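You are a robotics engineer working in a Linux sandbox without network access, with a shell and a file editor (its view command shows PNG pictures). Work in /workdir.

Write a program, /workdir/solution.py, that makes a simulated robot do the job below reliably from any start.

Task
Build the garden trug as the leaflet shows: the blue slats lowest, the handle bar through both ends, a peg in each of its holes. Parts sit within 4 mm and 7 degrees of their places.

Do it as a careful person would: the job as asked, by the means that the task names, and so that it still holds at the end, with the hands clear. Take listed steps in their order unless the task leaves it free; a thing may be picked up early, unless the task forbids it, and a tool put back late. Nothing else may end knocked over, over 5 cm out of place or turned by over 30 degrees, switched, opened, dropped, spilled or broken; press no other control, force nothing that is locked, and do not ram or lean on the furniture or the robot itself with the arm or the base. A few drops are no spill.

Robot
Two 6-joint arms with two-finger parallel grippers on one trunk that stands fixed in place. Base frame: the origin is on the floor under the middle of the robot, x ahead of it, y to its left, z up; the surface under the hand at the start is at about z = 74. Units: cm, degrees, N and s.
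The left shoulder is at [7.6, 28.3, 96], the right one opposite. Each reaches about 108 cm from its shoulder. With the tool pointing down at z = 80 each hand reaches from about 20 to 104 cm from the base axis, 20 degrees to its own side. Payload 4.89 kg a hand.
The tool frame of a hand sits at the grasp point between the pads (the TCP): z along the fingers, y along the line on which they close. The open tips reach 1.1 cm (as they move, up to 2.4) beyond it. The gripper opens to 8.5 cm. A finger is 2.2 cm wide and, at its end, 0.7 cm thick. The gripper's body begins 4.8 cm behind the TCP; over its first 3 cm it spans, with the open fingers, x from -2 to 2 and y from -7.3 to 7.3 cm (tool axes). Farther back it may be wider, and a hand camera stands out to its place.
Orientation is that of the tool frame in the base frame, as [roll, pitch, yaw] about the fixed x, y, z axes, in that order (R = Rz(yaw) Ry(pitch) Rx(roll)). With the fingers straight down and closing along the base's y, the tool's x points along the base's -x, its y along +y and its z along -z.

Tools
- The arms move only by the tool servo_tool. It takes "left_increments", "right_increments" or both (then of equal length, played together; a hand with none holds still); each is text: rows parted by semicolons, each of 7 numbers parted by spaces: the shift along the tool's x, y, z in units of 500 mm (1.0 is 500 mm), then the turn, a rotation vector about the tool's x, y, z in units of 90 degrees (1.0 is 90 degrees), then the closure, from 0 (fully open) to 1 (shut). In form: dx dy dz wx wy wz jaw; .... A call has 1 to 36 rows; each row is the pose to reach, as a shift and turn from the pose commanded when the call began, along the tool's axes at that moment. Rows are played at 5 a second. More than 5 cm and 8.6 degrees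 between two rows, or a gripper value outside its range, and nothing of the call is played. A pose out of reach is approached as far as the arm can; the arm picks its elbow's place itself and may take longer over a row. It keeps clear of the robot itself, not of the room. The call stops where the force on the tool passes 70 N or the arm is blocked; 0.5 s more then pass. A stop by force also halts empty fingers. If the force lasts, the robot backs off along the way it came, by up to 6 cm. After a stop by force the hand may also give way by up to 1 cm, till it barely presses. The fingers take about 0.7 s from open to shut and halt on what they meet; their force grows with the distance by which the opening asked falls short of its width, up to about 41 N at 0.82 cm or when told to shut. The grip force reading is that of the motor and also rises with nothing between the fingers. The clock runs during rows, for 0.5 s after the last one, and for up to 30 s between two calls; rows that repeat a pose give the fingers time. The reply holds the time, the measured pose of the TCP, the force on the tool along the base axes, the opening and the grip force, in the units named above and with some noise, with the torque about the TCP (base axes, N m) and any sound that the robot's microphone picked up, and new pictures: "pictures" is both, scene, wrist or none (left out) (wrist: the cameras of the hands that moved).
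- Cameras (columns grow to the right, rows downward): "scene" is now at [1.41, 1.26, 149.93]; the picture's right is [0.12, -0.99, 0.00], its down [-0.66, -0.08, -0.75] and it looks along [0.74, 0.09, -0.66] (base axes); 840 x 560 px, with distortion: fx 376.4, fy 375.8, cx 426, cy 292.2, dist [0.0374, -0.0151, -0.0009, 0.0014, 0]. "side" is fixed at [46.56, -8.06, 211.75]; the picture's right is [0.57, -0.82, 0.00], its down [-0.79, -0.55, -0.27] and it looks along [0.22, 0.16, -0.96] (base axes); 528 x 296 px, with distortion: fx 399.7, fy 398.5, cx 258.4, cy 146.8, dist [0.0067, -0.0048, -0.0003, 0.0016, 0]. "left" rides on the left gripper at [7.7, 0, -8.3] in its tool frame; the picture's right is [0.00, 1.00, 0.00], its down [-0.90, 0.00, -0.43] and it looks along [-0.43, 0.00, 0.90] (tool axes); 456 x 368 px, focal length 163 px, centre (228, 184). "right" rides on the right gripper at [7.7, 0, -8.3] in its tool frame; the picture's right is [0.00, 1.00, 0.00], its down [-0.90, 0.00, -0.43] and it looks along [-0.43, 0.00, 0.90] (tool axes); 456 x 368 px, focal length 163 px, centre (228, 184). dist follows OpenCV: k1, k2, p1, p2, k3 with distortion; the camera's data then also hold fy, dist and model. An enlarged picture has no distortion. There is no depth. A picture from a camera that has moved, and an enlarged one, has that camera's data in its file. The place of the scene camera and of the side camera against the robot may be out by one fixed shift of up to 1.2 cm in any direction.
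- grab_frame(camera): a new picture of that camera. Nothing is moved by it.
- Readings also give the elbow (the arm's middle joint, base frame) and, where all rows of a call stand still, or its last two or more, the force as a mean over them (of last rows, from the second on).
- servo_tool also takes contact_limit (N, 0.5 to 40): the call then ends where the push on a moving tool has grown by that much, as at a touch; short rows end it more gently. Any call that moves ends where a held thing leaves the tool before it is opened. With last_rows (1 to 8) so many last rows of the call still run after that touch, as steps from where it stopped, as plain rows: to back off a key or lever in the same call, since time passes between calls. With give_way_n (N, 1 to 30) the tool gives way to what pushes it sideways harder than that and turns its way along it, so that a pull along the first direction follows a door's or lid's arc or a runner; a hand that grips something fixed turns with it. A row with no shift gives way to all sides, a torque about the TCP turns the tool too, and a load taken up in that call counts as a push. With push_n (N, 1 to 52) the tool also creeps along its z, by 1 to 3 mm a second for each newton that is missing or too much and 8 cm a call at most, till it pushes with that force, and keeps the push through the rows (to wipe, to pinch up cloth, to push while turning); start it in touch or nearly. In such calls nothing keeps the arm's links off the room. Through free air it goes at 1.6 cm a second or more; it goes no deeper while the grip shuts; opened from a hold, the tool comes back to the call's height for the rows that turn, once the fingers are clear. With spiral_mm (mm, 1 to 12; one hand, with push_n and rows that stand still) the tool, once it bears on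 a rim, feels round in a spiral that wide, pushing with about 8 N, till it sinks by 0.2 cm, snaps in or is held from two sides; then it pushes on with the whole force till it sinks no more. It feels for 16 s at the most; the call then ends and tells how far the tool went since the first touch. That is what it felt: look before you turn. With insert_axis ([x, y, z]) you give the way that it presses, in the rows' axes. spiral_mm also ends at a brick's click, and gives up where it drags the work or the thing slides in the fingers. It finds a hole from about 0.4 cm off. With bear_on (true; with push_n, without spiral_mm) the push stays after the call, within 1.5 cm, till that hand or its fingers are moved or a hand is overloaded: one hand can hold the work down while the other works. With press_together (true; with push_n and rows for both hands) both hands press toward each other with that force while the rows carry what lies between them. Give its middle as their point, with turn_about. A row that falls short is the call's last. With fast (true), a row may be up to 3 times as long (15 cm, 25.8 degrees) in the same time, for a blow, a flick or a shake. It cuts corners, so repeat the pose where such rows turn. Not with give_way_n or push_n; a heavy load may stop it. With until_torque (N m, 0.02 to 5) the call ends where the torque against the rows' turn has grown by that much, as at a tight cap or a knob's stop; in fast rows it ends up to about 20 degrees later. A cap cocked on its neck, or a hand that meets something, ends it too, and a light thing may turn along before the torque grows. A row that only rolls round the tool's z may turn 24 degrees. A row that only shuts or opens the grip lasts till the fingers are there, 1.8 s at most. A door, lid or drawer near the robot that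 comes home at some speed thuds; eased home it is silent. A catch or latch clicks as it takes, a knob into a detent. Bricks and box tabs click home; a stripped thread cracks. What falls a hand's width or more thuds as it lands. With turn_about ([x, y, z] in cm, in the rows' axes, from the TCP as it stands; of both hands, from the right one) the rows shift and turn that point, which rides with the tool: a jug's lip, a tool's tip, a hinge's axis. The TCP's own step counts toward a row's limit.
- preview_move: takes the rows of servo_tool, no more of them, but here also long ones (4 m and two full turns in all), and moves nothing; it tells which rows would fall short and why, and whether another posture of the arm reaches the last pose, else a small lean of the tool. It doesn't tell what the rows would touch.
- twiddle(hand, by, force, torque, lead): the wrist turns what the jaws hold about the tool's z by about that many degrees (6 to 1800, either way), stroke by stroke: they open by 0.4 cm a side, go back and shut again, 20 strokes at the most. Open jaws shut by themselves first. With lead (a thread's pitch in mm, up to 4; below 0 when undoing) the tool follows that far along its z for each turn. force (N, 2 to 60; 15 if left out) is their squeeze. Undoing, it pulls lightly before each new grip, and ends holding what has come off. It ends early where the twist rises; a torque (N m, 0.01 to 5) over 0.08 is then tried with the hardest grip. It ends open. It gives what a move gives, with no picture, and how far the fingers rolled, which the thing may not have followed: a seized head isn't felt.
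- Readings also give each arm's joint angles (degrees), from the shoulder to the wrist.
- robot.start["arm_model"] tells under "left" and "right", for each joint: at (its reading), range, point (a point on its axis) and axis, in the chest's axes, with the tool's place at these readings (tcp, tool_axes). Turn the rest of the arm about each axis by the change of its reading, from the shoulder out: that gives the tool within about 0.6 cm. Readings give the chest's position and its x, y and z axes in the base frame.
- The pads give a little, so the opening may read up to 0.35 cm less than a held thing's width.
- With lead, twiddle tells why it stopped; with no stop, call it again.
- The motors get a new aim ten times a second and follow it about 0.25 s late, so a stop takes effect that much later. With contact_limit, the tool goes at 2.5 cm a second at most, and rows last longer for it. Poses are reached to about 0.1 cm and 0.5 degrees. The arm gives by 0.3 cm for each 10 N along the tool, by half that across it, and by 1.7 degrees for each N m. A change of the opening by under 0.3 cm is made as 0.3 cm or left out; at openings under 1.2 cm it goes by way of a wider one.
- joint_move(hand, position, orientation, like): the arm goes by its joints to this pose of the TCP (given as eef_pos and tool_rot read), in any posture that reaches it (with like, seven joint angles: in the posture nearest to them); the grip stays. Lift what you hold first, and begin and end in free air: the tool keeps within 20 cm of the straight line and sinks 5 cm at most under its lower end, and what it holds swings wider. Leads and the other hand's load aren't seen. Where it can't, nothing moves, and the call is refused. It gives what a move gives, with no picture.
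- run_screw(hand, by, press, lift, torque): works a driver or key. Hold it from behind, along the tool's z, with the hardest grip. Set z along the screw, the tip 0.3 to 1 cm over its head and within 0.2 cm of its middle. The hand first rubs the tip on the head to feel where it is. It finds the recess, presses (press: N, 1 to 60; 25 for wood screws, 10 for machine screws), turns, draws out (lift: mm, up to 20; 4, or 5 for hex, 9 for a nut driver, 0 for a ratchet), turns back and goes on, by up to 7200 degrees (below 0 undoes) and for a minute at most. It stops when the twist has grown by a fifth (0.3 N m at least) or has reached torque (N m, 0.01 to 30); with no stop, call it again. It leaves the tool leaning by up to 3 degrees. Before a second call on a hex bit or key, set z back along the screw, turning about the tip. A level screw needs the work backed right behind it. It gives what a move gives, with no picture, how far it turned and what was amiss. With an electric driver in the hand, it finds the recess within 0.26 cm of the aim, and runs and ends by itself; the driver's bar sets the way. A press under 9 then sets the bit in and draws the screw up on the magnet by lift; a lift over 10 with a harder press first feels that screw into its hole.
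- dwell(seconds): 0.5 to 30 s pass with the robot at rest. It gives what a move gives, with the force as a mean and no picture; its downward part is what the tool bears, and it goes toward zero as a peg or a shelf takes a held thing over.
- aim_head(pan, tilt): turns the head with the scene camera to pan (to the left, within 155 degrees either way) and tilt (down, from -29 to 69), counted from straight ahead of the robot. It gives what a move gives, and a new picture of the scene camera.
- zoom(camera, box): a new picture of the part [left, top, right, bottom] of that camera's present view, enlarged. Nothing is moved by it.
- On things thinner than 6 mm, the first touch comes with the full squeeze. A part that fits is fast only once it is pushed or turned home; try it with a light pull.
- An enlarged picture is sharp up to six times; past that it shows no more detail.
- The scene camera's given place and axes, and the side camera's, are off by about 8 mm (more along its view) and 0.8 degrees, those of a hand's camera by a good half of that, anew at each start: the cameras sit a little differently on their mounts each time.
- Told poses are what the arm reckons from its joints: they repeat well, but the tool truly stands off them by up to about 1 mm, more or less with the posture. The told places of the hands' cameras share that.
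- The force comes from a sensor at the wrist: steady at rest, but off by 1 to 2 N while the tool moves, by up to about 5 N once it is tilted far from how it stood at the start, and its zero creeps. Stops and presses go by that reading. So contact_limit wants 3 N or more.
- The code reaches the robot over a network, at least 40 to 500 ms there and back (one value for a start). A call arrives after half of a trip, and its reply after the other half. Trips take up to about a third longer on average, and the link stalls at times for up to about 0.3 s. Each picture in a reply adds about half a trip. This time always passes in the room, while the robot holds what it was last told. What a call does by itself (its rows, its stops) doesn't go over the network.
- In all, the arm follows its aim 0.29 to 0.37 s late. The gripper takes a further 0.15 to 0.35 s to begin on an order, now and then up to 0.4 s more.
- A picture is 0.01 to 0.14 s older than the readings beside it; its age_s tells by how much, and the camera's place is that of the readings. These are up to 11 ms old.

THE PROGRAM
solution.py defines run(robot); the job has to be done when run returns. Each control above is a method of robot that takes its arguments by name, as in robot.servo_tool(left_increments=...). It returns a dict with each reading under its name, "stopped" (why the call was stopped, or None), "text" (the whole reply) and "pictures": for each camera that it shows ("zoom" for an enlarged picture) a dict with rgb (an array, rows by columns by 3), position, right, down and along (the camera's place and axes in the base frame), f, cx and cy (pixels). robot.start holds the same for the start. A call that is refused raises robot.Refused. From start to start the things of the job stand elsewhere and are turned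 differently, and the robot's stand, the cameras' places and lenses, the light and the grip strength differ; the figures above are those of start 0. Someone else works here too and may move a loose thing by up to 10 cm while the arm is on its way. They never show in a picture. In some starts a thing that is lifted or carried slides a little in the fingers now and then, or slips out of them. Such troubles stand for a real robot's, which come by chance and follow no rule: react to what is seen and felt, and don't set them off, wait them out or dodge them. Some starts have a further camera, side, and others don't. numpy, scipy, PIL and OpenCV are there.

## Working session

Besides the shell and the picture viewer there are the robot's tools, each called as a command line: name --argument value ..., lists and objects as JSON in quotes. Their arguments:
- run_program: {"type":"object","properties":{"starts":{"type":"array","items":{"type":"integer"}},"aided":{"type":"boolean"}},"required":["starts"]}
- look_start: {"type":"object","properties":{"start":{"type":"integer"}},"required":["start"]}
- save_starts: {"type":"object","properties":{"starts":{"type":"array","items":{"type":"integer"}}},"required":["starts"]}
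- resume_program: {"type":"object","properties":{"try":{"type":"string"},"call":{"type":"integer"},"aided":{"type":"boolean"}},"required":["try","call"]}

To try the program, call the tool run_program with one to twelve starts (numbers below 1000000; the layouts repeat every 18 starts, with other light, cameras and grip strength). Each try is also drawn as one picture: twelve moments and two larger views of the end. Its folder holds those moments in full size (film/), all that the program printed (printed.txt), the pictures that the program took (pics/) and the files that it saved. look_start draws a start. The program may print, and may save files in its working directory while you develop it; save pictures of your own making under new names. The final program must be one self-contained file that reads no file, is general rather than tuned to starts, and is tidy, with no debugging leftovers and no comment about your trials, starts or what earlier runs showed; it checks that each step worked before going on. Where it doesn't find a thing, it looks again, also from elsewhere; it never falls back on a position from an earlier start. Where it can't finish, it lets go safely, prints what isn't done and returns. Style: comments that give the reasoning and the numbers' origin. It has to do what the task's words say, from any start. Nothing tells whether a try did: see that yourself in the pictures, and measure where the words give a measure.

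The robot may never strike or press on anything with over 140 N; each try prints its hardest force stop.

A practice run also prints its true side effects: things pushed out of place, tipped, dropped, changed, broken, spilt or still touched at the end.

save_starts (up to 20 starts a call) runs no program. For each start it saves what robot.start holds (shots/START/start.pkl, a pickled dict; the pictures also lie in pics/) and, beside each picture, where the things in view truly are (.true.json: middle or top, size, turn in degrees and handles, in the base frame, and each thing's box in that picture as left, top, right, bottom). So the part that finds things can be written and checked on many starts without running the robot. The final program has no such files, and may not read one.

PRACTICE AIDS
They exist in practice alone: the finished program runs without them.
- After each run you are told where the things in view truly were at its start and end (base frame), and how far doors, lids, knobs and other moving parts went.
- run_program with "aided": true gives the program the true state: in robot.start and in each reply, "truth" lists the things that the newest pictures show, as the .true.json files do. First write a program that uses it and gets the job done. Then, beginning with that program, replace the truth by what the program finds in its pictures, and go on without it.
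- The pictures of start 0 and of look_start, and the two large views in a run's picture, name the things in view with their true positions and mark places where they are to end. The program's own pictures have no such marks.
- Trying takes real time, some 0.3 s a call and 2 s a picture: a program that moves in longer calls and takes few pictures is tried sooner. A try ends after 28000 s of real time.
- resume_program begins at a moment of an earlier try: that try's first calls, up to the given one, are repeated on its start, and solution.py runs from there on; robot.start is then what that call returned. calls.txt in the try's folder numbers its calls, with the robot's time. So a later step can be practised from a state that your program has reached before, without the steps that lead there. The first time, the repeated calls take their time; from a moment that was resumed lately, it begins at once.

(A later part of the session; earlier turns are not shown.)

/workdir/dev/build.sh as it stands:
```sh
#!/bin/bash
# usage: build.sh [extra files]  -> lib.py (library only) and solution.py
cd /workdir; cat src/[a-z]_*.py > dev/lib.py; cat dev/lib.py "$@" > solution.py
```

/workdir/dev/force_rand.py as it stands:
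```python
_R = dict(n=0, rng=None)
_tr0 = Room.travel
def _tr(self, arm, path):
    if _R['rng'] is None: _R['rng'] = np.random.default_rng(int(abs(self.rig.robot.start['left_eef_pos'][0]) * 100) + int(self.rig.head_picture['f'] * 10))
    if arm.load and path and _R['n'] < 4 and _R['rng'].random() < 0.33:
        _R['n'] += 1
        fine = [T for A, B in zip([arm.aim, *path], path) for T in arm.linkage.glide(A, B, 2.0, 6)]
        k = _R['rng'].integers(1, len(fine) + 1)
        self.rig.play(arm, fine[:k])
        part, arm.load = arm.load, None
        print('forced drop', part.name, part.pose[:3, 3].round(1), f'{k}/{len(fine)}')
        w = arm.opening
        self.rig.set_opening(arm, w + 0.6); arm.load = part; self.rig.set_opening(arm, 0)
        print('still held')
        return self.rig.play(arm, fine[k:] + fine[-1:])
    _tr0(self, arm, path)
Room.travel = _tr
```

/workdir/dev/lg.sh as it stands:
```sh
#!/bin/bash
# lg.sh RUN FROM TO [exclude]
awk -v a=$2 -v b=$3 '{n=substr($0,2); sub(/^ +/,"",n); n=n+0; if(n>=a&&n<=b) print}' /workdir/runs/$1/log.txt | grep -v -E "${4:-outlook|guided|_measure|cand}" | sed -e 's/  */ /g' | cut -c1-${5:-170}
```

```bash
cd /workdir; grep -n "leaflet\|PUSH\|RECOGNISE\|>>>\|plan\|pressed\|SEATED" runs/031_start118/log.txt | cut -c1-200 | head -60
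```

```text
1:[  2   138s]  fit o001_refine_leaflet.jpg sheet 0.70 d2.27 [98.07 20.26 74.1 ] rpy[ -0.    0.  -94.7]
2:[  2   138s] leaflet [98.07 20.26 74.1 ] rpy[ -0.    0.  -94.7] [105.42  19.65  87.49]
15:[ 25   199s]  fit o005_refine_leaflet.jpg sheet 0.92 d2.13 [95.45 19.34 74.06] rpy[ -0.    0.  -95.4]
16:[ 25   199s] leaflet [95.45 19.34 74.06] rpy[ -0.    0.  -95.4] [102.8   18.64  87.45]
30:[ 42   249s]  fit o014_refine_leaflet.jpg sheet 0.93 d0.43 [95.15 19.44 74.09] rpy[ -0.   -0.1 -95.8]
60:[ 42   249s] RECOGNISE blue slat [89.68 13.57] [92.61 13.61 74.41] rpy[ 90.4  -0.  -96.3] o016_recognise.jpg cpu 11.5
61:[ 42   249s] plan blue slat [ 79.81 -17.71  76.47] -> [86.66  9.71 77.09] 8.36 left fit [-1.18  0.    2.22] rpy[180. -20. 180.] direct cpu 2.5
62:[ 42   249s] plan blue slat [92.61 13.61 74.41] -> [86.66  9.71 77.09] inf cpu 0.1
71:[ 54   298s] >>> Trouble: the blue slat slipped out of the left hand.
76:[ 70   347s]  fit o020_refine_leaflet.jpg sheet 0.92 d0.06 [95.18 19.42 74.06] rpy[ -0.   -0.  -95.8]
97:[ 70   347s] RECOGNISE blue slat [ 79.55 -17.6 ] [ 79.67 -17.56  76.53] rpy[-0.8  0.  90.1] o022_recognise.jpg cpu 8.6
98:[ 70   347s] plan blue slat [ 79.67 -17.56  76.53] -> [86.66  9.7  77.09] 7.90 left fit [-1.18  0.    2.22] rpy[180. -20. 180.] direct cpu 2.6
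99:[ 70   347s] plan blue slat [92.57 13.77 74.41] -> [86.66  9.7  77.09] inf cpu 0.1
117:[ 96   419s] SEATED blue slat [ 0.06  0.    0.14 -0.69 -0.19  0.47]
118:[100   427s] plan blue slat [92.62 13.74 74.41] -> [77.31  8.74 77.11] inf cpu 0.1
119:[100   427s] plan blue slat [91.41 21.65 74.41] -> [77.31  8.74 77.11] 13.43 left pass [ 3.5  -1.89  0.  ] rpy[ 90.   0. 180.] INDIRECT cpu 0.2
120:[100   427s] PUSH blue slat [92.62 13.74 74.41] rpy[ 90.4  -0.  -96.3] ('left', '[92.62 13.74 77.91] rpy[-180.    0. -150.]', array([91.41, 21.65, 77.91])) cpu 0.2
123:[107   448s] pressed [91.47 21.57 77.3 ] rpy[ 180.    -0.1 -150. ] [ 0.6 -2.   4.6] "time: 447.5\nleft_eef_pos: [91.47, 21.57, 77.3]\nleft_tool_rot: [180.0, -0.1, -150.0]\nleft_wrist_force: [0.6, 
129:[123   491s]  fit o032_refine_leaflet.jpg sheet 0.97 d0.06 [95.14 19.44 74.04] rpy[ -0.1  -0.  -95.8]
158:[123   491s] RECOGNISE blue slat [91.31 21.55] [91.34 21.26 74.45] rpy[ 90.3   0.  -96.3] o034_recognise.jpg cpu 13.4
159:[123   491s] plan blue slat [91.34 21.26 74.45] -> [77.3   8.75 77.11] 13.43 left pass [ 3.5  -1.89  0.  ] rpy[ 90.   0. 180.] INDIRECT cpu 0.2
181:[169   598s] SEATED blue slat [ 0.07  0.02 -0.02  0.11 -0.03 -0.27]
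182:[174   611s] plan plain slat [84.53 37.49 76.46] -> [86.69  9.73 80.92] 4.69 left fit [-0.    0.    1.99] rpy[180.   0. 180.] direct cpu 0.5
183:[174   611s] plan plain slat [ 84.34 -17.49  76.51] -> [86.69  9.73 80.92] 14.06 right fit [-8.41  0.    2.14] rpy[180.  10. 180.] INDIRECT cpu 3.7
202:[207   677s] SEATED plain slat [ 0.04  0.05 -0.01 -0.37  0.04 -0.23]
203:[212   690s] plan plain slat [ 84.33 -17.48  76.51] -> [77.42  8.76 80.95] 4.80 right fit [-0.    0.    1.99] rpy[180.   0. 180.] direct cpu 1.2
222:[241   738s] SEATED plain slat [ 0.08 -0.03 -0.01 -0.45  0.08  0.06]
223:[246   748s] plan bar [62.18  5.75 74.98] -> [82.17  9.24 89.01] 2.70 right fit [-14.5   -0.     1.83] rpy[180. -15.  -0.] direct cpu 0.1
245:[287   825s] SEATED bar [-0.05  0.04 -0.08 -0.35  0.01 -0.15]
246:[292   835s] plan peg [ 64.21 -15.24  76.49] -> [83.5  -3.71 89.62] 4.42 right fit [-1.11  0.    3.31] rpy[180.  15. 180.] direct cpu 7.3
247:[292   835s] plan peg [ 93.7  -17.11  76.48] -> [83.5  -3.71 89.62] 4.88 right fit [-1.11  0.    3.31] rpy[180.  15. 180.] direct cpu 1.2
269:[328   896s] SEATED peg [-0.02  0.02 -0.   -0.09  0.03 -0.  ]
270:[333   906s] plan peg [ 93.7  -17.11  76.48] -> [80.79 22.1  89.62] 20.37 right fit [-0.61  0.    3.31] rpy[180.  15. 180.] INDIRECT cpu 3.6
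282:[363   980s]  fit o073_refine_leaflet.jpg sheet 0.89 d0.09 [95.08 19.41 74.05] rpy[ -0.1  -0.  -95.9]
292:[363   980s] RECOGNISE peg [64.03  0.96] [64.04  0.82 76.56] rpy[ 0.1 -0.5  0.6] o075_recognise.jpg cpu 2.3
293:[363   980s] plan peg [64.04  0.82 76.56] -> [80.77 22.1  89.62] 4.46 left fit [-0.5  0.   3.1] rpy[180.   0. 180.] direct cpu 7.5
315:[395  1036s] SEATED peg [ 0.05  0.05 -0.01  0.2  -0.13 -0.  ]
```

View /workdir/runs/031_start118/film.png

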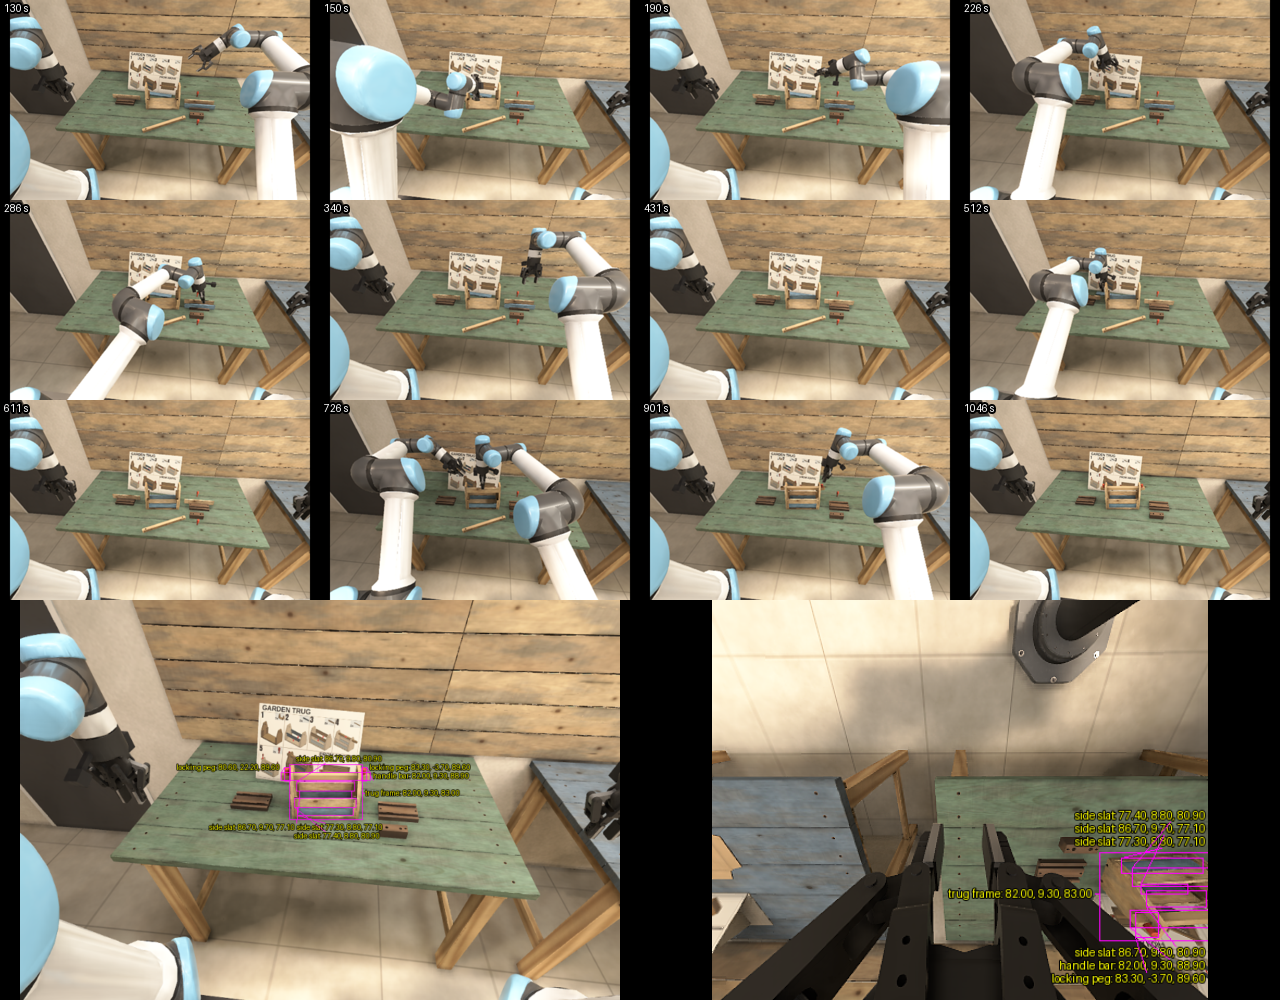

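```bash
uptime; ps aux --sort=-%cpu | head -8 | cut -c1-200; df -h /workdir | tail -1; du -sh /workdir/runs; cd /workdir/runs/031_start118; ls -la --time-style=full-iso | awk '{print $7,$9}' | sort | sed -n '1,4p;40,42p;$p'; tail -2 log.txt
```

```text
 09:19:13 up 14:29,  0 users,  load average: 0.09, 0.10, 0.18
USER       PID %CPU %MEM    VSZ   RSS TTY      STAT START   TIME COMMAND
root         1  0.6  0.3  68228 15248 ?        S<Ll Dec24   5:21 /process_api --firecracker-init --addr 0.0.0.0:2024 --max-ws-buffer-size 32768 --block-local-connections --log-vsock-port 5002 --contro
root      2135  0.4  0.0      0     0 ?        I    Dec24   3:56 [kdamond.0]
root     10792  0.0  0.0      0     0 ?        I    09:11   0:00 [kworker/1:2-virtio_vsock]
root      9845  0.0  0.0      0     0 ?        I    07:33   0:01 [kworker/1:1-events_power_efficient]
root        15  0.0  0.0      0     0 ?        I    Dec24   0:08 [rcu_preempt]
root      9850  0.0  0.0      0     0 ?        I    07:33   0:01 [kworker/0:2-virtio_vsock]
/dev/vda        252G   16G   66G  20% /
15G	/workdir/runs
 
00:00:00.000000000 calls.txt
00:00:00.000000000 film.png
08:51:22.582011730 ..
09:00:56.080360339 o028_confirm.jpg
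09:00:56.172955096 o029_confirm.jpg
09:01:05.690036324 d0100_pick.pkl
09:18:46.002081047 .
[395  1036s] SEATED peg [ 0.05  0.05 -0.01  0.2  -0.13 -0.  ]
[400  1046s] cpu 151
```

```bash
cd /workdir && dev/build.sh dev/debug.py dev/hooks.py dev/force_rand.py; awk 'length>100{print FILENAME": "FNR}' src/*.py
```

```text
(no output)
```

run_program --starts '[14,16,13,11,29,30,31,33,36,38,39,40]'

```text
start 14: the program ran to its end; ended at 955 s after 376 calls; force stops 0; side effects: none; picture: runs/032_start14/film.png
truly, at the start (base frame, cm): trug frame middle [86.4, 22.0, 83.0], turned -101.0 degrees; side slat middle [84.6, 47.5, 76.5], turned -90.0 degrees; side slat middle [84.6, -7.5, 76.5], turned -90.0 degrees; side slat middle [89.4, 47.5, 76.5], turned -90.0 degrees; side slat middle [89.4, -7.5, 76.5], turned -90.0 degrees; handle bar middle [67.4, 30.5, 75.0], turned 98.0 degrees; locking peg middle [74.3, 21.7, 76.5], turned 32.0 degrees; locking peg middle [75.4, 3.8, 76.5], turned -93.0 degrees
truly, at the end (base frame, cm): trug frame middle [86.4, 22.0, 83.0], turned -101.0 degrees; side slat middle [81.7, 23.0, 77.1], turned -102.0 degrees; side slat middle [91.0, 21.1, 77.1], turned -102.0 degrees; side slat middle [86.6, 22.0, 75.6], turned -104.0 degrees; side slat middle [89.4, -7.5, 76.5], turned -90.0 degrees; handle bar middle [67.4, 30.5, 75.0], turned 98.0 degrees; locking peg middle [74.3, 21.7, 76.5], turned 32.0 degrees; locking peg middle [75.4, 3.8, 76.5], turned -93.0 degrees
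[ 45] >>> forced drop blue slat [90.2 38.  99. ] 14/26
[ 48] >>> Trouble: the blue slat slipped out of the left hand.
[151] >>> forced drop blue slat [64.1  0.8 79.5] 3/17
[154] >>> Trouble: the blue slat slipped out of the right hand.
[175] >>> Trouble: the blue slat is not where it was.
[215] >>> forced drop blue slat [65.1  9.1 87.1] 10/22
[218] >>> Trouble: the blue slat slipped out of the left hand.
[292] >>> forced drop plain slat [89.6 21.4 93.5] 28/30
[295] >>> Trouble: the plain slat slipped out of the left hand.
[334] >>> Trouble: no hand can get at the plain slat.
[348] >>> Trouble: no hand can get at the plain slat.
[362] >>> Trouble: no hand can get at the plain slat.
[376] >>> Trouble: no hand can get at the plain slat.
[376] >>> Not done: a plain slat on a blue one.
[376] >>> Not done: a plain slat on a blue one.
[376] >>> Not done: the bar through both ends.
[376] >>> Not done: a peg in the bar.
[376] >>> Not done: a peg in the bar.

start 16: the program ran to its end; ended at 1162 s after 422 calls; force stops 0; side effects: none; picture: runs/032_start16/film.png
truly, at the start (base frame, cm): trug frame middle [82.1, 15.6, 83.0], turned -76.0 degrees; side slat middle [79.6, 42.5, 76.5], turned -90.0 degrees; side slat middle [79.6, -12.5, 76.5], turned -90.0 degrees; side slat middle [84.4, 42.5, 76.5], turned -90.0 degrees; side slat middle [84.4, -12.5, 76.5], turned -90.0 degrees; handle bar middle [62.9, 22.9, 75.0], turned -86.0 degrees; locking peg middle [55.4, -8.7, 76.5], turned -165.0 degrees; locking peg middle [75.7, -24.2, 76.5], turned -14.0 degrees
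truly, at the end (base frame, cm): trug frame middle [77.0, 16.2, 83.0], turned -77.0 degrees; side slat middle [81.5, 17.2, 77.1], turned 103.0 degrees; side slat middle [72.4, 15.1, 77.1], turned 103.0 degrees; side slat middle [72.4, 15.1, 80.9], turned -77.0 degrees; side slat middle [81.6, 17.3, 80.9], turned -77.0 degrees; handle bar middle [77.0, 16.2, 88.9], turned 103.0 degrees; locking peg middle [79.9, 3.6, 89.6], turned 148.0 degrees; locking peg middle [74.0, 28.8, 89.6], turned -61.0 degrees
[ 25] >>> Trouble: the cameras do not agree on where the frame stands.
[131] >>> forced drop plain slat [82.6 39.3 81.4] 36/51
[134] >>> Trouble: the plain slat slipped out of the left hand.
[161] >>> forced drop plain slat [82.3 32.7 86.6] 4/13
[164] >>> Trouble: the plain slat slipped out of the left hand.
[191] >>> forced drop plain slat [82.3  9.5 95.2] 24/46
[194] >>> Trouble: the plain slat slipped out of the left hand.
[254] >>> forced drop plain slat [57.1 21.7 81.8] 34/46
[257] >>> Trouble: the plain slat slipped out of the left hand.

start 13: the program ran to its end; ended at 1381 s after 535 calls; force stops 0; side effects: none; picture: runs/032_start13/film.png
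truly, at the start (base frame, cm): trug frame middle [83.3, 21.3, 83.0], turned -92.0 degrees; side slat middle [84.6, 47.5, 76.5], turned -90.0 degrees; side slat middle [84.6, -7.5, 76.5], turned -90.0 degrees; side slat middle [89.4, 47.5, 76.5], turned -90.0 degrees; side slat middle [89.4, -7.5, 76.5], turned -90.0 degrees; handle bar middle [72.6, 25.5, 75.0], turned -89.0 degrees; locking peg middle [95.1, 20.5, 76.5], turned 56.0 degrees; locking peg middle [99.3, -11.9, 76.5], turned -94.0 degrees
truly, at the end (base frame, cm): trug frame middle [86.6, 17.1, 83.0], turned -93.0 degrees; side slat middle [91.2, 16.9, 77.1], turned -93.0 degrees; side slat middle [81.9, 17.3, 77.1], turned 87.0 degrees; side slat middle [91.2, 16.8, 80.9], turned 87.0 degrees; side slat middle [81.9, 17.4, 80.9], turned 87.0 degrees; handle bar middle [86.5, 17.0, 88.9], turned -93.0 degrees; locking peg middle [95.1, 20.5, 76.5], turned 56.0 degrees; locking peg middle [87.1, 30.1, 89.6], turned 11.0 degrees
[ 13] >>> Trouble: the frame is not where it was.
[ 90] >>> forced drop blue slat [74.8 11.5 92.1] 54/59
[ 93] >>> Trouble: the blue slat slipped out of the left hand.
[121] >>> forced drop blue slat [80.6 17.7 91. ] 52/53
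[124] >>> Trouble: the blue slat slipped out of the left hand.
[276] >>> forced drop plain slat [80.2  6.9 95.9] 31/59
[279] >>> Trouble: the plain slat slipped out of the left hand.
[364] >>> forced drop bar [61.1 28.  80.4] 25/60
[367] >>> Trouble: the bar slipped out of the left hand.
[493] >>> Trouble: no hand can get at the peg.
[507] >>> Trouble: no hand can get at the peg.
[521] >>> Trouble: no hand can get at the peg.
[535] >>> Trouble: no hand can get at the peg.
[535] >>> Not done: a peg in the bar.

start 11: the program ran to its end; ended at 1308 s after 470 calls; force stops 0; side effects: none; picture: runs/032_start11/film.png
truly, at the start (base frame, cm): trug frame middle [85.4, 22.2, 83.0], turned -89.0 degrees; side slat middle [84.6, 52.5, 76.5], turned -90.0 degrees; side slat middle [84.6, -2.5, 76.5], turned -90.0 degrees; side slat middle [89.4, 52.5, 76.5], turned -90.0 degrees; side slat middle [89.4, -2.5, 76.5], turned -90.0 degrees; handle bar middle [68.8, 10.4, 75.0], turned -86.0 degrees; locking peg middle [73.5, 17.4, 76.5], turned -34.0 degrees; locking peg middle [73.3, 13.6, 76.5], turned 168.0 degrees
truly, at the end (base frame, cm): trug frame middle [85.3, 22.2, 83.0], turned -89.0 degrees; side slat middle [90.0, 22.3, 77.1], turned -89.0 degrees; side slat middle [80.6, 22.2, 77.1], turned -90.0 degrees; side slat middle [90.0, 22.1, 80.9], turned 91.0 degrees; side slat middle [80.7, 22.1, 80.9], turned -89.0 degrees; handle bar middle [85.3, 22.1, 88.9], turned 91.0 degrees; locking peg middle [85.1, 35.1, 89.6], turned -164.0 degrees; locking peg middle [85.4, 9.2, 89.6], turned 95.0 degrees
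[ 78] >>> forced drop blue slat [76.9 23.1 90.4] 48/55
[ 81] >>> Trouble: the blue slat slipped out of the left hand.
[163] >>> forced drop blue slat [63.2 -1.4 82.5] 48/55
[166] >>> Trouble: the blue slat slipped out of the right hand.
[273] >>> forced drop plain slat [64.4 21.4 81.5] 22/74
[276] >>> Trouble: the plain slat slipped out of the left hand.
[335] >>> forced drop bar [67.8 20.1 80. ] 5/29
[338] >>> Trouble: the bar slipped out of the left hand.

start 29: the program ran to its end; ended at 1170 s after 444 calls; force stops 0; side effects: none; picture: runs/032_start29/film.png
truly, at the start (base frame, cm): trug frame middle [85.4, 22.2, 83.0], turned -90.0 degrees; side slat middle [84.6, 52.5, 76.5], turned -90.0 degrees; side slat middle [84.6, -2.5, 76.5], turned -90.0 degrees; side slat middle [89.4, 52.5, 76.5], turned -90.0 degrees; side slat middle [89.4, -2.5, 76.5], turned -90.0 degrees; handle bar middle [68.8, 10.4, 75.0], turned -86.0 degrees; locking peg middle [73.5, 17.4, 76.5], turned -34.0 degrees; locking peg middle [73.3, 13.6, 76.5], turned 168.0 degrees; leaflet middle [104.7, 33.4, 87.3], turned -91.0 degrees
truly, at the end (base frame, cm): trug frame middle [85.4, 22.2, 83.0], turned -90.0 degrees; side slat middle [90.1, 22.2, 77.1], turned -90.0 degrees; side slat middle [80.7, 22.1, 77.1], turned 90.0 degrees; side slat middle [90.1, 22.1, 80.9], turned 90.0 degrees; side slat middle [80.7, 22.2, 80.9], turned 90.0 degrees; handle bar middle [85.4, 22.2, 88.9], turned 90.0 degrees; locking peg middle [85.3, 35.2, 89.6], turned 73.0 degrees; locking peg middle [85.4, 9.1, 89.6], turned 124.0 degrees
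[ 79] >>> forced drop blue slat [84.7 -2.5 94. ] 8/64
[ 82] >>> Trouble: the blue slat slipped out of the left hand.
[109] >>> forced drop blue slat [74.8 -4.8 83.7] 8/14
[112] >>> Trouble: the blue slat slipped out of the right hand.
[137] >>> Trouble: the blue slat slipped out of the right hand.
[165] >>> forced drop blue slat [66.1 -0.8 83. ] 14/19
[168] >>> Trouble: the blue slat slipped out of the right hand.
[314] >>> forced drop bar [71.3 56.2 82.9] 46/59
[317] >>> Trouble: the bar slipped out of the left hand.

start 30: the program ran to its end; ended at 1060 s after 357 calls; force stops 0; side effects: none; picture: runs/032_start30/film.png
truly, at the start (base frame, cm): trug frame middle [74.0, 20.0, 83.0], turned -90.0 degrees; side slat middle [74.6, 47.5, 76.5], turned -90.0 degrees; side slat middle [74.6, -7.5, 76.5], turned -90.0 degrees; side slat middle [79.4, 47.5, 76.5], turned -90.0 degrees; side slat middle [79.4, -7.5, 76.5], turned -90.0 degrees; handle bar middle [64.0, 20.6, 75.0], turned 86.0 degrees; locking peg middle [55.4, 12.1, 76.5], turned 72.0 degrees; locking peg middle [82.6, 12.1, 76.5], turned 145.0 degrees
truly, at the end (base frame, cm): trug frame middle [74.1, 20.0, 83.0], turned -90.0 degrees; side slat middle [78.8, 20.1, 77.1], turned 90.0 degrees; side slat middle [69.3, 20.0, 77.1], turned -90.0 degrees; side slat middle [78.8, 20.0, 80.9], turned 90.0 degrees; side slat middle [69.4, 20.0, 80.9], turned -90.0 degrees; handle bar middle [74.1, 20.0, 88.9], turned -90.0 degrees; locking peg middle [74.2, 7.0, 89.6], turned -4.0 degrees; locking peg middle [76.6, 25.8, 77.7], turned 117.0 degrees
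[174] >>> Trouble: the bar slipped out of the left hand.
[282] >>> forced drop peg [76.6 25.8 96.2] 12/25
[285] >>> Trouble: the peg slipped out of the left hand.
[301] >>> Trouble: no hand can get at the peg.
[315] >>> Trouble: no hand can get at the peg.
[329] >>> Trouble: no hand can get at the peg.
[343] >>> Trouble: no hand can get at the peg.
[357] >>> Trouble: no hand can get at the peg.
[357] >>> Not done: a peg in the bar.

start 31: the program ran to its end; ended at 246 s after 179 calls; force stops 0; side effects: tg handle on the floor; picture: runs/032_start31/film.png
truly, at the start (base frame, cm): trug frame middle [83.3, 21.3, 83.0], turned -92.0 degrees; side slat middle [84.6, 47.5, 76.5], turned -90.0 degrees; side slat middle [84.6, -7.5, 76.5], turned -90.0 degrees; side slat middle [89.4, 47.5, 76.5], turned -90.0 degrees; side slat middle [89.4, -7.5, 76.5], turned -90.0 degrees; handle bar middle [72.6, 25.5, 75.0], turned -89.0 degrees; locking peg middle [95.1, 20.5, 76.5], turned 56.0 degrees; locking peg middle [99.3, -11.9, 76.5], turned -94.0 degrees
truly, at the end (base frame, cm): trug frame middle [62.7, 4.5, 83.0], turned -4.0 degrees; side slat middle [63.8, -3.7, 76.9], turned -89.0 degrees; side slat middle [84.5, -8.2, 76.5], turned -89.0 degrees; side slat middle [89.4, 47.5, 76.5], turned -90.0 degrees; side slat middle [89.4, -7.5, 76.5], turned -90.0 degrees; handle bar middle [26.6, 24.2, 1.0], turned 8.0 degrees; locking peg middle [95.1, 20.5, 76.5], turned 56.0 degrees; locking peg middle [99.3, -11.9, 76.5], turned -94.0 degrees
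[ 45] >>> forced drop blue slat [86.4 35.7 95.8] 48/57
[ 47] >>> still held
[ 51] >>> Trouble: the blue slat and its place do not show as they should.
[ 60] >>> Trouble: the blue slat and its place do not show as they should.
[ 77] >>> Trouble: the frame is not to be seen.
[ 83] >>> Trouble: the frame is not to be seen.
[ 89] >>> Trouble: the frame is not to be seen.
[ 95] >>> Trouble: the frame is not to be seen.
[101] >>> Trouble: the frame is not to be seen.
[107] >>> Trouble: the frame is not to be seen.
[113] >>> Trouble: the frame is not to be seen.
[119] >>> Trouble: the frame is not to be seen.
[125] >>> Trouble: the frame is not to be seen.
[131] >>> Trouble: the frame is not to be seen.
[137] >>> Trouble: the frame is not to be seen.
[143] >>> Trouble: the frame is not to be seen.
[149] >>> Trouble: the frame is not to be seen.
[155] >>> Trouble: the frame is not to be seen.
[161] >>> Trouble: the frame is not to be seen.
[167] >>> Trouble: the frame is not to be seen.
[173] >>> Trouble: the frame is not to be seen.
[179] >>> Trouble: the frame is not to be seen.
[179] >>> Not done: a blue slat in its groove.
[179] >>> Not done: a blue slat in its groove.
[179] >>> Not done: a plain slat on a blue one.
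[179] >>> Not done: a plain slat on a blue one.
[179] >>> Not done: the bar through both ends.
[179] >>> Not done: a peg in the bar.
[179] >>> Not done: a peg in the bar.

start 33: the program ran to its end; ended at 740 s after 331 calls; force stops 0; side effects: none; picture: runs/032_start33/film.png
truly, at the start (base frame, cm): trug frame middle [79.5, 10.9, 83.0], turned -90.0 degrees; side slat middle [84.6, 37.5, 76.5], turned -90.0 degrees; side slat middle [84.6, -17.5, 76.5], turned -90.0 degrees; side slat middle [89.4, 37.5, 76.5], turned -90.0 degrees; side slat middle [89.4, -17.5, 76.5], turned -90.0 degrees; handle bar middle [71.0, 10.0, 75.0], turned -90.0 degrees; locking peg middle [64.0, -3.1, 76.5], turned 164.0 degrees; locking peg middle [93.5, 0.2, 76.5], turned 16.0 degrees
truly, at the end (base frame, cm): trug frame middle [79.5, 10.9, 83.0], turned -90.0 degrees; side slat middle [84.2, 10.8, 77.1], turned 90.0 degrees; side slat middle [74.8, 10.9, 77.1], turned 90.0 degrees; side slat middle [84.2, 10.8, 80.9], turned 90.0 degrees; side slat middle [74.7, 10.9, 80.9], turned -90.0 degrees; handle bar middle [79.5, 10.9, 88.9], turned 90.0 degrees; locking peg middle [79.6, -2.1, 89.6], turned -134.0 degrees; locking peg middle [79.4, 23.8, 89.6], turned -165.0 degrees
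[274] >>> forced drop peg [81.2 24.1 95.1] 18/19
[277] >>> Trouble: the peg slipped out of the left hand.

start 36: the program ran to its end; ended at 876 s after 404 calls; force stops 0; side effects: none; picture: runs/032_start36/film.png
truly, at the start (base frame, cm): trug frame middle [80.7, 17.1, 83.0], turned -92.0 degrees; side slat middle [79.6, 47.5, 76.5], turned -90.0 degrees; side slat middle [79.6, -7.5, 76.5], turned -90.0 degrees; side slat middle [84.4, 47.5, 76.5], turned -90.0 degrees; side slat middle [84.4, -7.5, 76.5], turned -90.0 degrees; handle bar middle [70.3, 17.7, 75.0], turned -90.0 degrees; locking peg middle [87.6, -3.5, 76.5], turned -131.0 degrees; locking peg middle [90.6, 8.0, 76.5], turned 162.0 degrees
truly, at the end (base frame, cm): trug frame middle [80.6, 17.8, 83.0], turned -94.0 degrees; side slat middle [85.3, 17.5, 77.1], turned 86.0 degrees; side slat middle [75.8, 18.1, 77.1], turned 86.0 degrees; side slat middle [85.2, 17.5, 80.9], turned 86.0 degrees; side slat middle [75.9, 18.1, 80.9], turned 86.0 degrees; handle bar middle [80.5, 17.9, 88.9], turned -94.0 degrees; locking peg middle [81.4, 30.8, 89.6], turned 132.0 degrees; locking peg middle [79.6, 4.9, 89.6], turned 162.0 degrees
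[119] >>> forced drop plain slat [85.1 45.  83.3] 17/60
[122] >>> Trouble: the plain slat slipped out of the left hand.
[188] >>> forced drop plain slat [68.9 -9.5 81.4] 23/61
[190] >>> still held
[195] >>> Trouble: the plain slat and its place do not show as they should.
[237] >>> Trouble: the bar is not where it was.
[266] >>> forced drop bar [79.2 46.1 89. ] 16/18
[269] >>> Trouble: the bar slipped out of the left hand.

start 38: the program ran to its end; ended at 1016 s after 438 calls; force stops 0; side effects: none; picture: runs/032_start38/film.png
truly, at the start (base frame, cm): trug frame middle [72.5, 21.5, 83.0], turned -92.0 degrees; side slat middle [69.6, 47.5, 76.5], turned -90.0 degrees; side slat middle [69.6, -7.5, 76.5], turned -90.0 degrees; side slat middle [74.4, 47.5, 76.5], turned -90.0 degrees; side slat middle [74.4, -7.5, 76.5], turned -90.0 degrees; handle bar middle [58.9, 19.3, 75.0], turned -102.0 degrees; locking peg middle [63.3, 41.6, 76.5], turned 113.0 degrees; locking peg middle [85.4, -4.6, 76.5], turned 110.0 degrees; leaflet middle [94.6, 27.8, 87.3], turned -83.0 degrees
truly, at the end (base frame, cm): trug frame middle [72.5, 21.6, 83.0], turned -92.0 degrees; side slat middle [77.2, 21.5, 77.1], turned 88.0 degrees; side slat middle [67.9, 21.7, 77.1], turned 88.0 degrees; side slat middle [77.2, 21.4, 80.9], turned 88.0 degrees; side slat middle [67.9, 21.7, 80.9], turned 88.0 degrees; handle bar middle [72.5, 21.5, 88.9], turned -92.0 degrees; locking peg middle [72.9, 34.5, 89.6], turned -169.0 degrees; locking peg middle [72.1, 8.6, 89.6], turned -172.0 degrees
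[ 77] >>> forced drop blue slat [62.5 -1.7 81.5] 5/24
[ 80] >>> Trouble: the blue slat slipped out of the left hand.
[107] >>> forced drop blue slat [56.2  8.  85.4] 8/18
[110] >>> Trouble: the blue slat slipped out of the left hand.
[154] >>> forced drop blue slat [60.  12.8 86. ] 14/23
[157] >>> Trouble: the blue slat slipped out of the right hand.
[265] >>> forced drop plain slat [67.7 -7.6 81.5] 4/23
[268] >>> Trouble: the plain slat slipped out of the left hand.

start 39: the program ran to its end; ended at 1069 s after 411 calls; force stops 0; side effects: none; picture: runs/032_start39/film.png
truly, at the start (base frame, cm): trug frame middle [81.8, 5.7, 83.0], turned -75.0 degrees; side slat middle [84.6, 32.5, 76.5], turned -90.0 degrees; side slat middle [84.6, -22.5, 76.5], turned -90.0 degrees; side slat middle [89.4, 32.5, 76.5], turned -90.0 degrees; side slat middle [89.4, -22.5, 76.5], turned -90.0 degrees; handle bar middle [65.2, 10.7, 75.0], turned 94.0 degrees; locking peg middle [77.6, -29.2, 76.5], turned 84.0 degrees; locking peg middle [61.1, -9.9, 76.5], turned 16.0 degrees
truly, at the end (base frame, cm): trug frame middle [81.8, 5.6, 83.0], turned -75.0 degrees; side slat middle [86.4, 6.8, 77.1], turned -75.0 degrees; side slat middle [77.3, 4.5, 77.1], turned -75.0 degrees; side slat middle [86.4, 6.8, 80.9], turned 105.0 degrees; side slat middle [77.2, 4.5, 80.9], turned -76.0 degrees; handle bar middle [81.7, 5.6, 88.9], turned -75.0 degrees; locking peg middle [78.5, 18.2, 89.6], turned 56.0 degrees; locking peg middle [85.0, -6.9, 89.6], turned -75.0 degrees
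[ 77] >>> forced drop blue slat [73.1 -1.6 87.6] 17/21
[ 80] >>> Trouble: the blue slat slipped out of the right hand.
[140] >>> forced drop plain slat [87.6 30.3 81.5] 25/50
[143] >>> Trouble: the plain slat slipped out of the left hand.
[204] >>> forced drop plain slat [ 79.3 -22.5  85.5] 7/23
[207] >>> Trouble: the plain slat slipped out of the right hand.
[235] >>> forced drop plain slat [ 70.4 -13.4  82.4] 45/56
[238] >>> Trouble: the plain slat slipped out of the right hand.

start 40: the program ran to its end; ended at 1097 s after 476 calls; force stops 0; side effects: none; picture: runs/032_start40/film.png
truly, at the start (base frame, cm): trug frame middle [73.1, 17.5, 83.0], turned -93.0 degrees; side slat middle [74.6, 47.5, 76.5], turned -90.0 degrees; side slat middle [74.6, -7.5, 76.5], turned -90.0 degrees; side slat middle [79.4, 47.5, 76.5], turned -90.0 degrees; side slat middle [79.4, -7.5, 76.5], turned -90.0 degrees; handle bar middle [56.6, -0.9, 75.0], turned 68.0 degrees; locking peg middle [83.6, 33.2, 76.5], turned 52.0 degrees; locking peg middle [85.1, 3.0, 76.5], turned 136.0 degrees
truly, at the end (base frame, cm): trug frame middle [78.8, 17.2, 83.0], turned -91.0 degrees; side slat middle [83.5, 17.0, 77.1], turned 89.0 degrees; side slat middle [74.1, 17.3, 77.1], turned -91.0 degrees; side slat middle [83.5, 17.1, 80.9], turned 89.0 degrees; side slat middle [74.1, 17.3, 80.9], turned 89.0 degrees; handle bar middle [78.8, 17.2, 88.9], turned -91.0 degrees; locking peg middle [79.2, 30.2, 89.6], turned 77.0 degrees; locking peg middle [78.4, 4.3, 89.6], turned 134.0 degrees
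[ 27] >>> Trouble: the cameras do not agree on where the frame stands.
[102] >>> forced drop blue slat [74.1 17.2 90.5] 26/26
[105] >>> Trouble: the blue slat slipped out of the left hand.
[200] >>> forced drop plain slat [68.2 -1.9 85.4] 9/22
[203] >>> Trouble: the plain slat slipped out of the left hand.
[230] >>> forced drop plain slat [64.9  0.5 84.8] 4/43
[233] >>> Trouble: the plain slat slipped out of the left hand.
[297] >>> forced drop plain slat [59.3  1.9 82.5] 11/34
[300] >>> Trouble: the plain slat slipped out of the left hand.
```

```bash
cd /workdir; dev/lg.sh 032_start31 38 84 'cand' 200 | head -90
```

```text
[ 39 102s] fit o012_confirm.jpg blue slat 1.00 d0.05 [84.66 47.5 76.52] rpy[-0. -0. 90.1]
[ 39 102s] fit o013_confirm.jpg blue slat 1.00 d0.05 [84.66 47.5 76.52] rpy[-0. -0. 90.1]
[ 42 110s] took left 0.89 [ 1. -0.1 -0.1]
[ 43 112s] route left [[85.0, 49.0, 88.0], [85.0, 39.0, 98.0], [86.0, 34.0, 98.0], [88.0, 29.0, 98.0], [88.0, 19.0, 92.0]] cpu 2.7
[ 45 126s] >>> forced drop blue slat [86.4 35.7 95.8] 48/57
[ 47 130s] >>> still held
[ 51 133s] best_fit find_in_hand blue slat 0.52 [87.93 20.74 89.09] rpy[ 0.1 3.6 -91.5] o014_find_in_hand.jpg cpu 1.5
[ 51 133s] fit o015_measure.jpg blue slat 0.54 d0.11 | frame 0.22 d0.30 
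[ 51 133s] >>> Trouble: the blue slat and its place do not show as they should.
[ 52 133s] fit o016_confirm.jpg frame 0.13 d0.11 [83.21 21.25 74.03] rpy[ 0. 0. 87.8]
[ 52 133s] fit o017_confirm.jpg frame 0.14 d0.95 [82.83 21.29 74.04] rpy[ 0. 0. 85.7]
[ 55 133s] fit o018_check_frame.jpg frame 0.95 d0.43 [81.06 14.66 74.05] rpy[-0. -0. 87.5]
[ 56 140s] outlook right [ 66.56 1.51 101.68] rpy[131.8 -15.3 96.6] cpu 0.5
[ 56 140s] route left [[86.0, 13.0, 94.0]] cpu 0.1
[ 60 142s] best_fit find_in_hand blue slat 0.71 [85.77 12.86 92.52] rpy[ 0.7 -51.6 -93.7] o019_find_in_hand.jpg cpu 1.5
[ 60 142s] fit o020_measure.jpg blue slat 0.72 d0.07 | frame 0.52 d0.32 
[ 60 142s] >>> Trouble: the blue slat and its place do not show as they should.
[ 61 142s] fit o021_confirm.jpg frame 0.53 d0.30 [80.87 14.79 74.04] rpy[-0. -0. 87.8]
[ 61 142s] fit o022_confirm.jpg frame 0.52 d0.45 [80.72 14.74 74.05] rpy[-0. -0. 88.]
[ 64 142s] fit o023_check_frame.jpg frame 0.96 d0.75 [80.3 14.71 74.05] rpy[ 0. 0. 91.2]
[ 64 142s] meeting None cpu 0.1
[ 64 142s] resting [64. 9.08 77.14] rpy[180. -47.8 -89.9] cpu 0.0
[ 64 142s] route left [[76.0, 14.0, 94.0], [71.0, 13.0, 91.0], [71.0, 13.0, 91.0], [64.0, 11.0, 84.0], [64.0, 9.0, 80.0]] cpu 2.9
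[ 65 158s] TEXT heard: thud, thud
[ 67 167s] STOP servo_tool stopped in row 8 (left hand): the force on the tool changed by as much as was asked; the commanded pose now lies on the row's line, as far along as the tool got [('left', [1
[ 69 171s] lose blue slat [63.95 7.98 77.24] rpy[ 0.2 0.1 90.1]
[ 74 183s] fit o024_confirm.jpg frame 0.20 d0.08 [80.3 14.79 74.05] rpy[ 0. 0. 91.2]
[ 74 183s] fit o025_confirm.jpg frame 0.21 d0.09 [80.3 14.79 74.05] rpy[ 0. 0. 91.3]
[ 77 183s] fit o026_check_frame.jpg frame 0.25 d0.40 [69.62 -3.09 74.04] rpy[ 0. -0. 95.1]
[ 77 183s] fit o027_check_frame.jpg frame 0.21 d0.04 [65.17 12.04 74.04] rpy[ -0. 0. 136.1]
[ 77 183s] fit o028_check_frame.jpg frame 0.10 d0.56 [68.75 4.26 74.03] rpy[ 0. -0. 100.4]
[ 77 183s] fit o029_check_frame.jpg frame 0.13 d0.19 [64.6 2.41 74.04] rpy[ -0. -0. 128.]
[ 77 183s] >>> Trouble: the frame is not to be seen.
[ 80 183s] fit o030_confirm.jpg frame 0.20 d0.09 [80.33 14.79 74.05] rpy[ 0. 0. 91.2]
[ 80 183s] fit o031_confirm.jpg frame 0.20 d0.10 [80.34 14.8 74.05] rpy[ 0. 0. 91.3]
[ 83 183s] fit o032_check_frame.jpg frame 0.24 d0.40 [69.62 -3.08 74.04] rpy[ 0. -0. 94.9]
[ 83 183s] fit o033_check_frame.jpg frame 0.17 d0.27 [64.34 -3.52 74.04] rpy[ 0. 0. 132.8]
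[ 83 183s] fit o034_check_frame.jpg frame 0.12 d0.65 [68.34 4.19 74.03] rpy[ 0. 0. 101.3]
[ 83 183s] fit o035_check_frame.jpg frame 0.14 d0.28 [64.24 2.32 74.03] rpy[ 0. 0. 127.5]
[ 83 183s] >>> Trouble: the frame is not to be seen.
```

View /workdir/runs/032_start31/film.png

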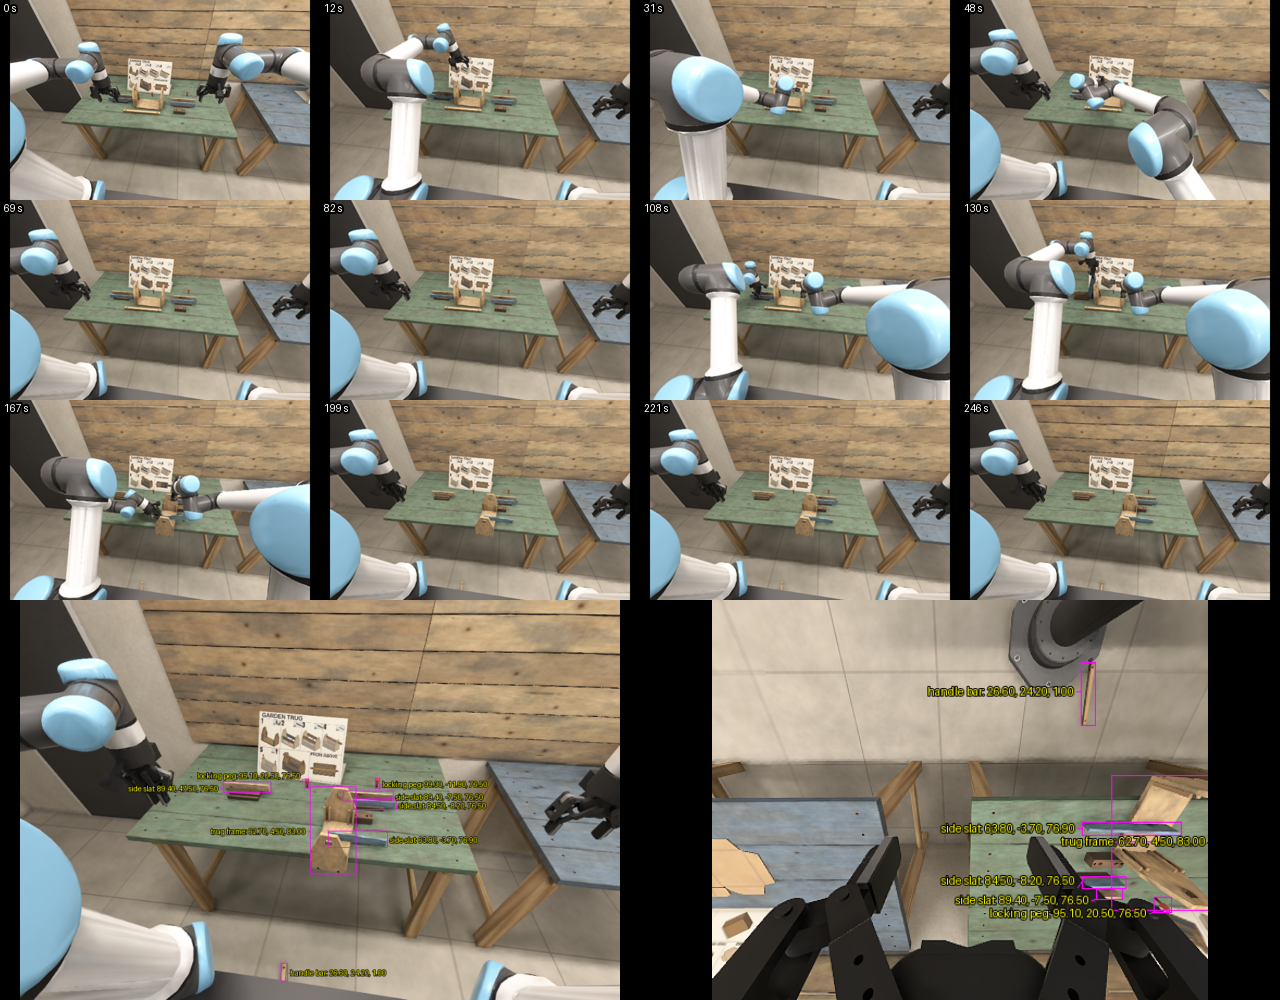

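```bash
cd /workdir/runs/032_start31 && python3 -c "
import cv2,numpy as np
a=[cv2.imread(f) for f in ('o014_find_in_hand.jpg','o019_find_in_hand.jpg')]
w=max(i.shape[1] for i in a)
cv2.imwrite('/workdir/tmp/a.jpg',np.vstack([np.pad(i,((0,0),(0,w-i.shape[1]),(0,0))) for i in a]))"; cd /workdir; grep -h "best_fit find_in_hand" runs/0[123]*/log.txt | awk '{for(i=1;i<=NF;i++) if($i ~ /^0\.[0-9]+$/){print $i; break}}' | sort | uniq -c | awk '{printf "%s:%s ",$2,$1}'; echo; grep -H "best_fit find_in_hand" runs/0[123]*/log.txt | awk '{for(i=1;i<=NF;i++) if($i ~ /^0\.[0-9]+$/){ if ($i<0.8) print; break}}' | cut -c1-190 | tail -40
```

```text
0.52:1 0.66:1 0.68:3 0.7:1 0.71:3 0.72:2 0.73:1 0.74:2 0.76:5 0.77:1 0.78:6 0.79:4 0.8:6 0.81:6 0.82:9 0.83:14 0.84:10 0.85:5 0.86:1 0.87:1 
runs/012_start13/log.txt:[120   285s]   best_fit find_in_hand plain slat 0.76 [87.94 21.07 90.59] rpy[  0.1  -0.7 -92.1] o025_find_in_hand.jpg cpu 1.4
runs/012_start15/log.txt:[ 59   174s]   best_fit find_in_hand blue slat 0.78 [84.21 11.05 90.11] rpy[  0.3   0.  -90.2] o016_find_in_hand.jpg cpu 1.7
runs/012_start15/log.txt:[ 65   184s]   best_fit find_in_hand blue slat 0.68 [84.17 10.97 85.15] rpy[  0.9  -0.1 -90.2] o018_find_in_hand.jpg cpu 1.7
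runs/012_start15/log.txt:[ 73   198s]   best_fit find_in_hand blue slat 0.72 [84.2  10.89 84.02] rpy[  0.4   0.3 -90.2] o021_find_in_hand.jpg cpu 1.7
runs/012_start15/log.txt:[ 78   205s]   best_fit find_in_hand blue slat 0.79 [84.17 10.89 85.04] rpy[  0.    0.2 -90.2] o023_find_in_hand.jpg cpu 1.6
runs/012_start15/log.txt:[ 85   215s]   best_fit find_in_hand blue slat 0.71 [84.18 10.9  84.06] rpy[  0.    0.3 -90.2] o026_find_in_hand.jpg cpu 1.9
runs/012_start15/log.txt:[155   378s]   best_fit find_in_hand plain slat 0.78 [84.08 11.   89.  ] rpy[  1.3   0.1 -90.4] o039_find_in_hand.jpg cpu 1.9
runs/012_start15/log.txt:[160   386s]   best_fit find_in_hand plain slat 0.78 [84.11 10.9  89.99] rpy[  0.7   0.1 -90.3] o041_find_in_hand.jpg cpu 1.9
runs/012_start15/log.txt:[167   399s]   best_fit find_in_hand plain slat 0.66 [84.12 10.83 85.09] rpy[  0.3  -0.5 -90.2] o043_find_in_hand.jpg cpu 1.9
runs/012_start15/log.txt:[315   764s]   best_fit find_in_hand peg 0.71 [79.16 24.06 94.18] rpy[  1.8   0.9 -90. ] o064_find_in_hand.jpg cpu 1.2
runs/012_start15/log.txt:[320   771s]   best_fit find_in_hand peg 0.68 [79.29 23.96 94.56] rpy[  2.1   0.3 -89.9] o066_find_in_hand.jpg cpu 1.3
runs/012_start15/log.txt:[325   778s]   best_fit find_in_hand peg 0.73 [79.39 23.95 92.6 ] rpy[  1.8   0.2 -90.3] o068_find_in_hand.jpg cpu 1.4
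runs/012_start15/log.txt:[331   787s]   best_fit find_in_hand peg 0.72 [79.37 23.96 91.35] rpy[  1.5   0.3 -90.3] o070_find_in_hand.jpg cpu 1.4
runs/012_start15/log.txt:[372   893s]   best_fit find_in_hand peg 0.76 [79.04 -2.12 94.76] rpy[-1.4 -2.9 60.1] o076_find_in_hand.jpg cpu 1.2
runs/012_start15/log.txt:[377   900s]   best_fit find_in_hand peg 0.74 [79.17 -2.02 95.05] rpy[-1.4 -1.6 59.9] o078_find_in_hand.jpg cpu 1.3
runs/012_start15/log.txt:[384   911s]   best_fit find_in_hand peg 0.74 [79.24 -2.08 92.85] rpy[-0.8 -0.2 59.8] o080_find_in_hand.jpg cpu 1.2
runs/015_start50/log.txt:[145   335s]   best_fit find_in_hand plain slat 0.78 [69.07  0.91 82.9 ] rpy[   0.2   -5.6 -120.3] o026_find_in_hand.jpg cpu 1.4
runs/015_start50/log.txt:[264   582s]   best_fit find_in_hand peg 0.7 [84.04  9.36 95.04] rpy[   0.6   -0.5 -100.6] o042_find_in_hand.jpg cpu 1.2
runs/015_start50/log.txt:[270   589s]   best_fit find_in_hand peg 0.68 [83.9   9.39 92.97] rpy[   0.1   -0.6 -101.3] o044_find_in_hand.jpg cpu 1.1
runs/015_start50/log.txt:[276   596s]   best_fit find_in_hand peg 0.79 [83.86  9.35 91.95] rpy[   0.2   -1.  -101.3] o046_find_in_hand.jpg cpu 1.1
runs/016_start64/log.txt:[216   477s]   best_fit find_in_hand peg 0.79 [83.42 -3.59 95.19] rpy[-0.8 -0.2 95.7] o041_find_in_hand.jpg cpu 1.6
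runs/016_start64/log.txt:[222   483s]   best_fit find_in_hand peg 0.76 [83.36 -3.63 93.03] rpy[-0.5  0.5 95.7] o043_find_in_hand.jpg cpu 1.5
runs/016_start64/log.txt:[227   488s]   best_fit find_in_hand peg 0.78 [83.31 -3.62 91.91] rpy[-0.3  0.  95.7] o045_find_in_hand.jpg cpu 1.4
runs/021_start15/log.txt:[498  1427s]   best_fit find_in_hand peg 0.76 [79.34 -2.02 95.07] rpy[ 0.1  0.2 89.8] o085_find_in_hand.jpg cpu 1.4
runs/021_start15/log.txt:[503  1434s]   best_fit find_in_hand peg 0.79 [79.42 -2.02 92.94] rpy[-0.8 -0.3 89.6] o087_find_in_hand.jpg cpu 1.4
runs/021_start15/log.txt:[508  1442s]   best_fit find_in_hand peg 0.77 [79.36 -2.11 91.95] rpy[-0.9  0.4 89.7] o089_find_in_hand.jpg cpu 1.4
runs/022_start26/log.txt:[383  1100s]   best_fit find_in_hand peg 0.76 [79.58 26.09 92.01] rpy[-0.4 -0.5 73. ] o072_find_in_hand.jpg cpu 1.2
runs/029_start117/log.txt:[142   477s]   best_fit find_in_hand plain slat 0.78 [93.92 21.19 85.18] rpy[-0.1 -0.2 95.4] o041_find_in_hand.jpg cpu 1.9
runs/032_start31/log.txt:[ 51   133s]   best_fit find_in_hand blue slat 0.52 [87.93 20.74 89.09] rpy[  0.1   3.6 -91.5] o014_find_in_hand.jpg cpu 1.5
runs/032_start31/log.txt:[ 60   142s]   best_fit find_in_hand blue slat 0.71 [85.77 12.86 92.52] rpy[  0.7 -51.6 -93.7] o019_find_in_hand.jpg cpu 1.5
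```

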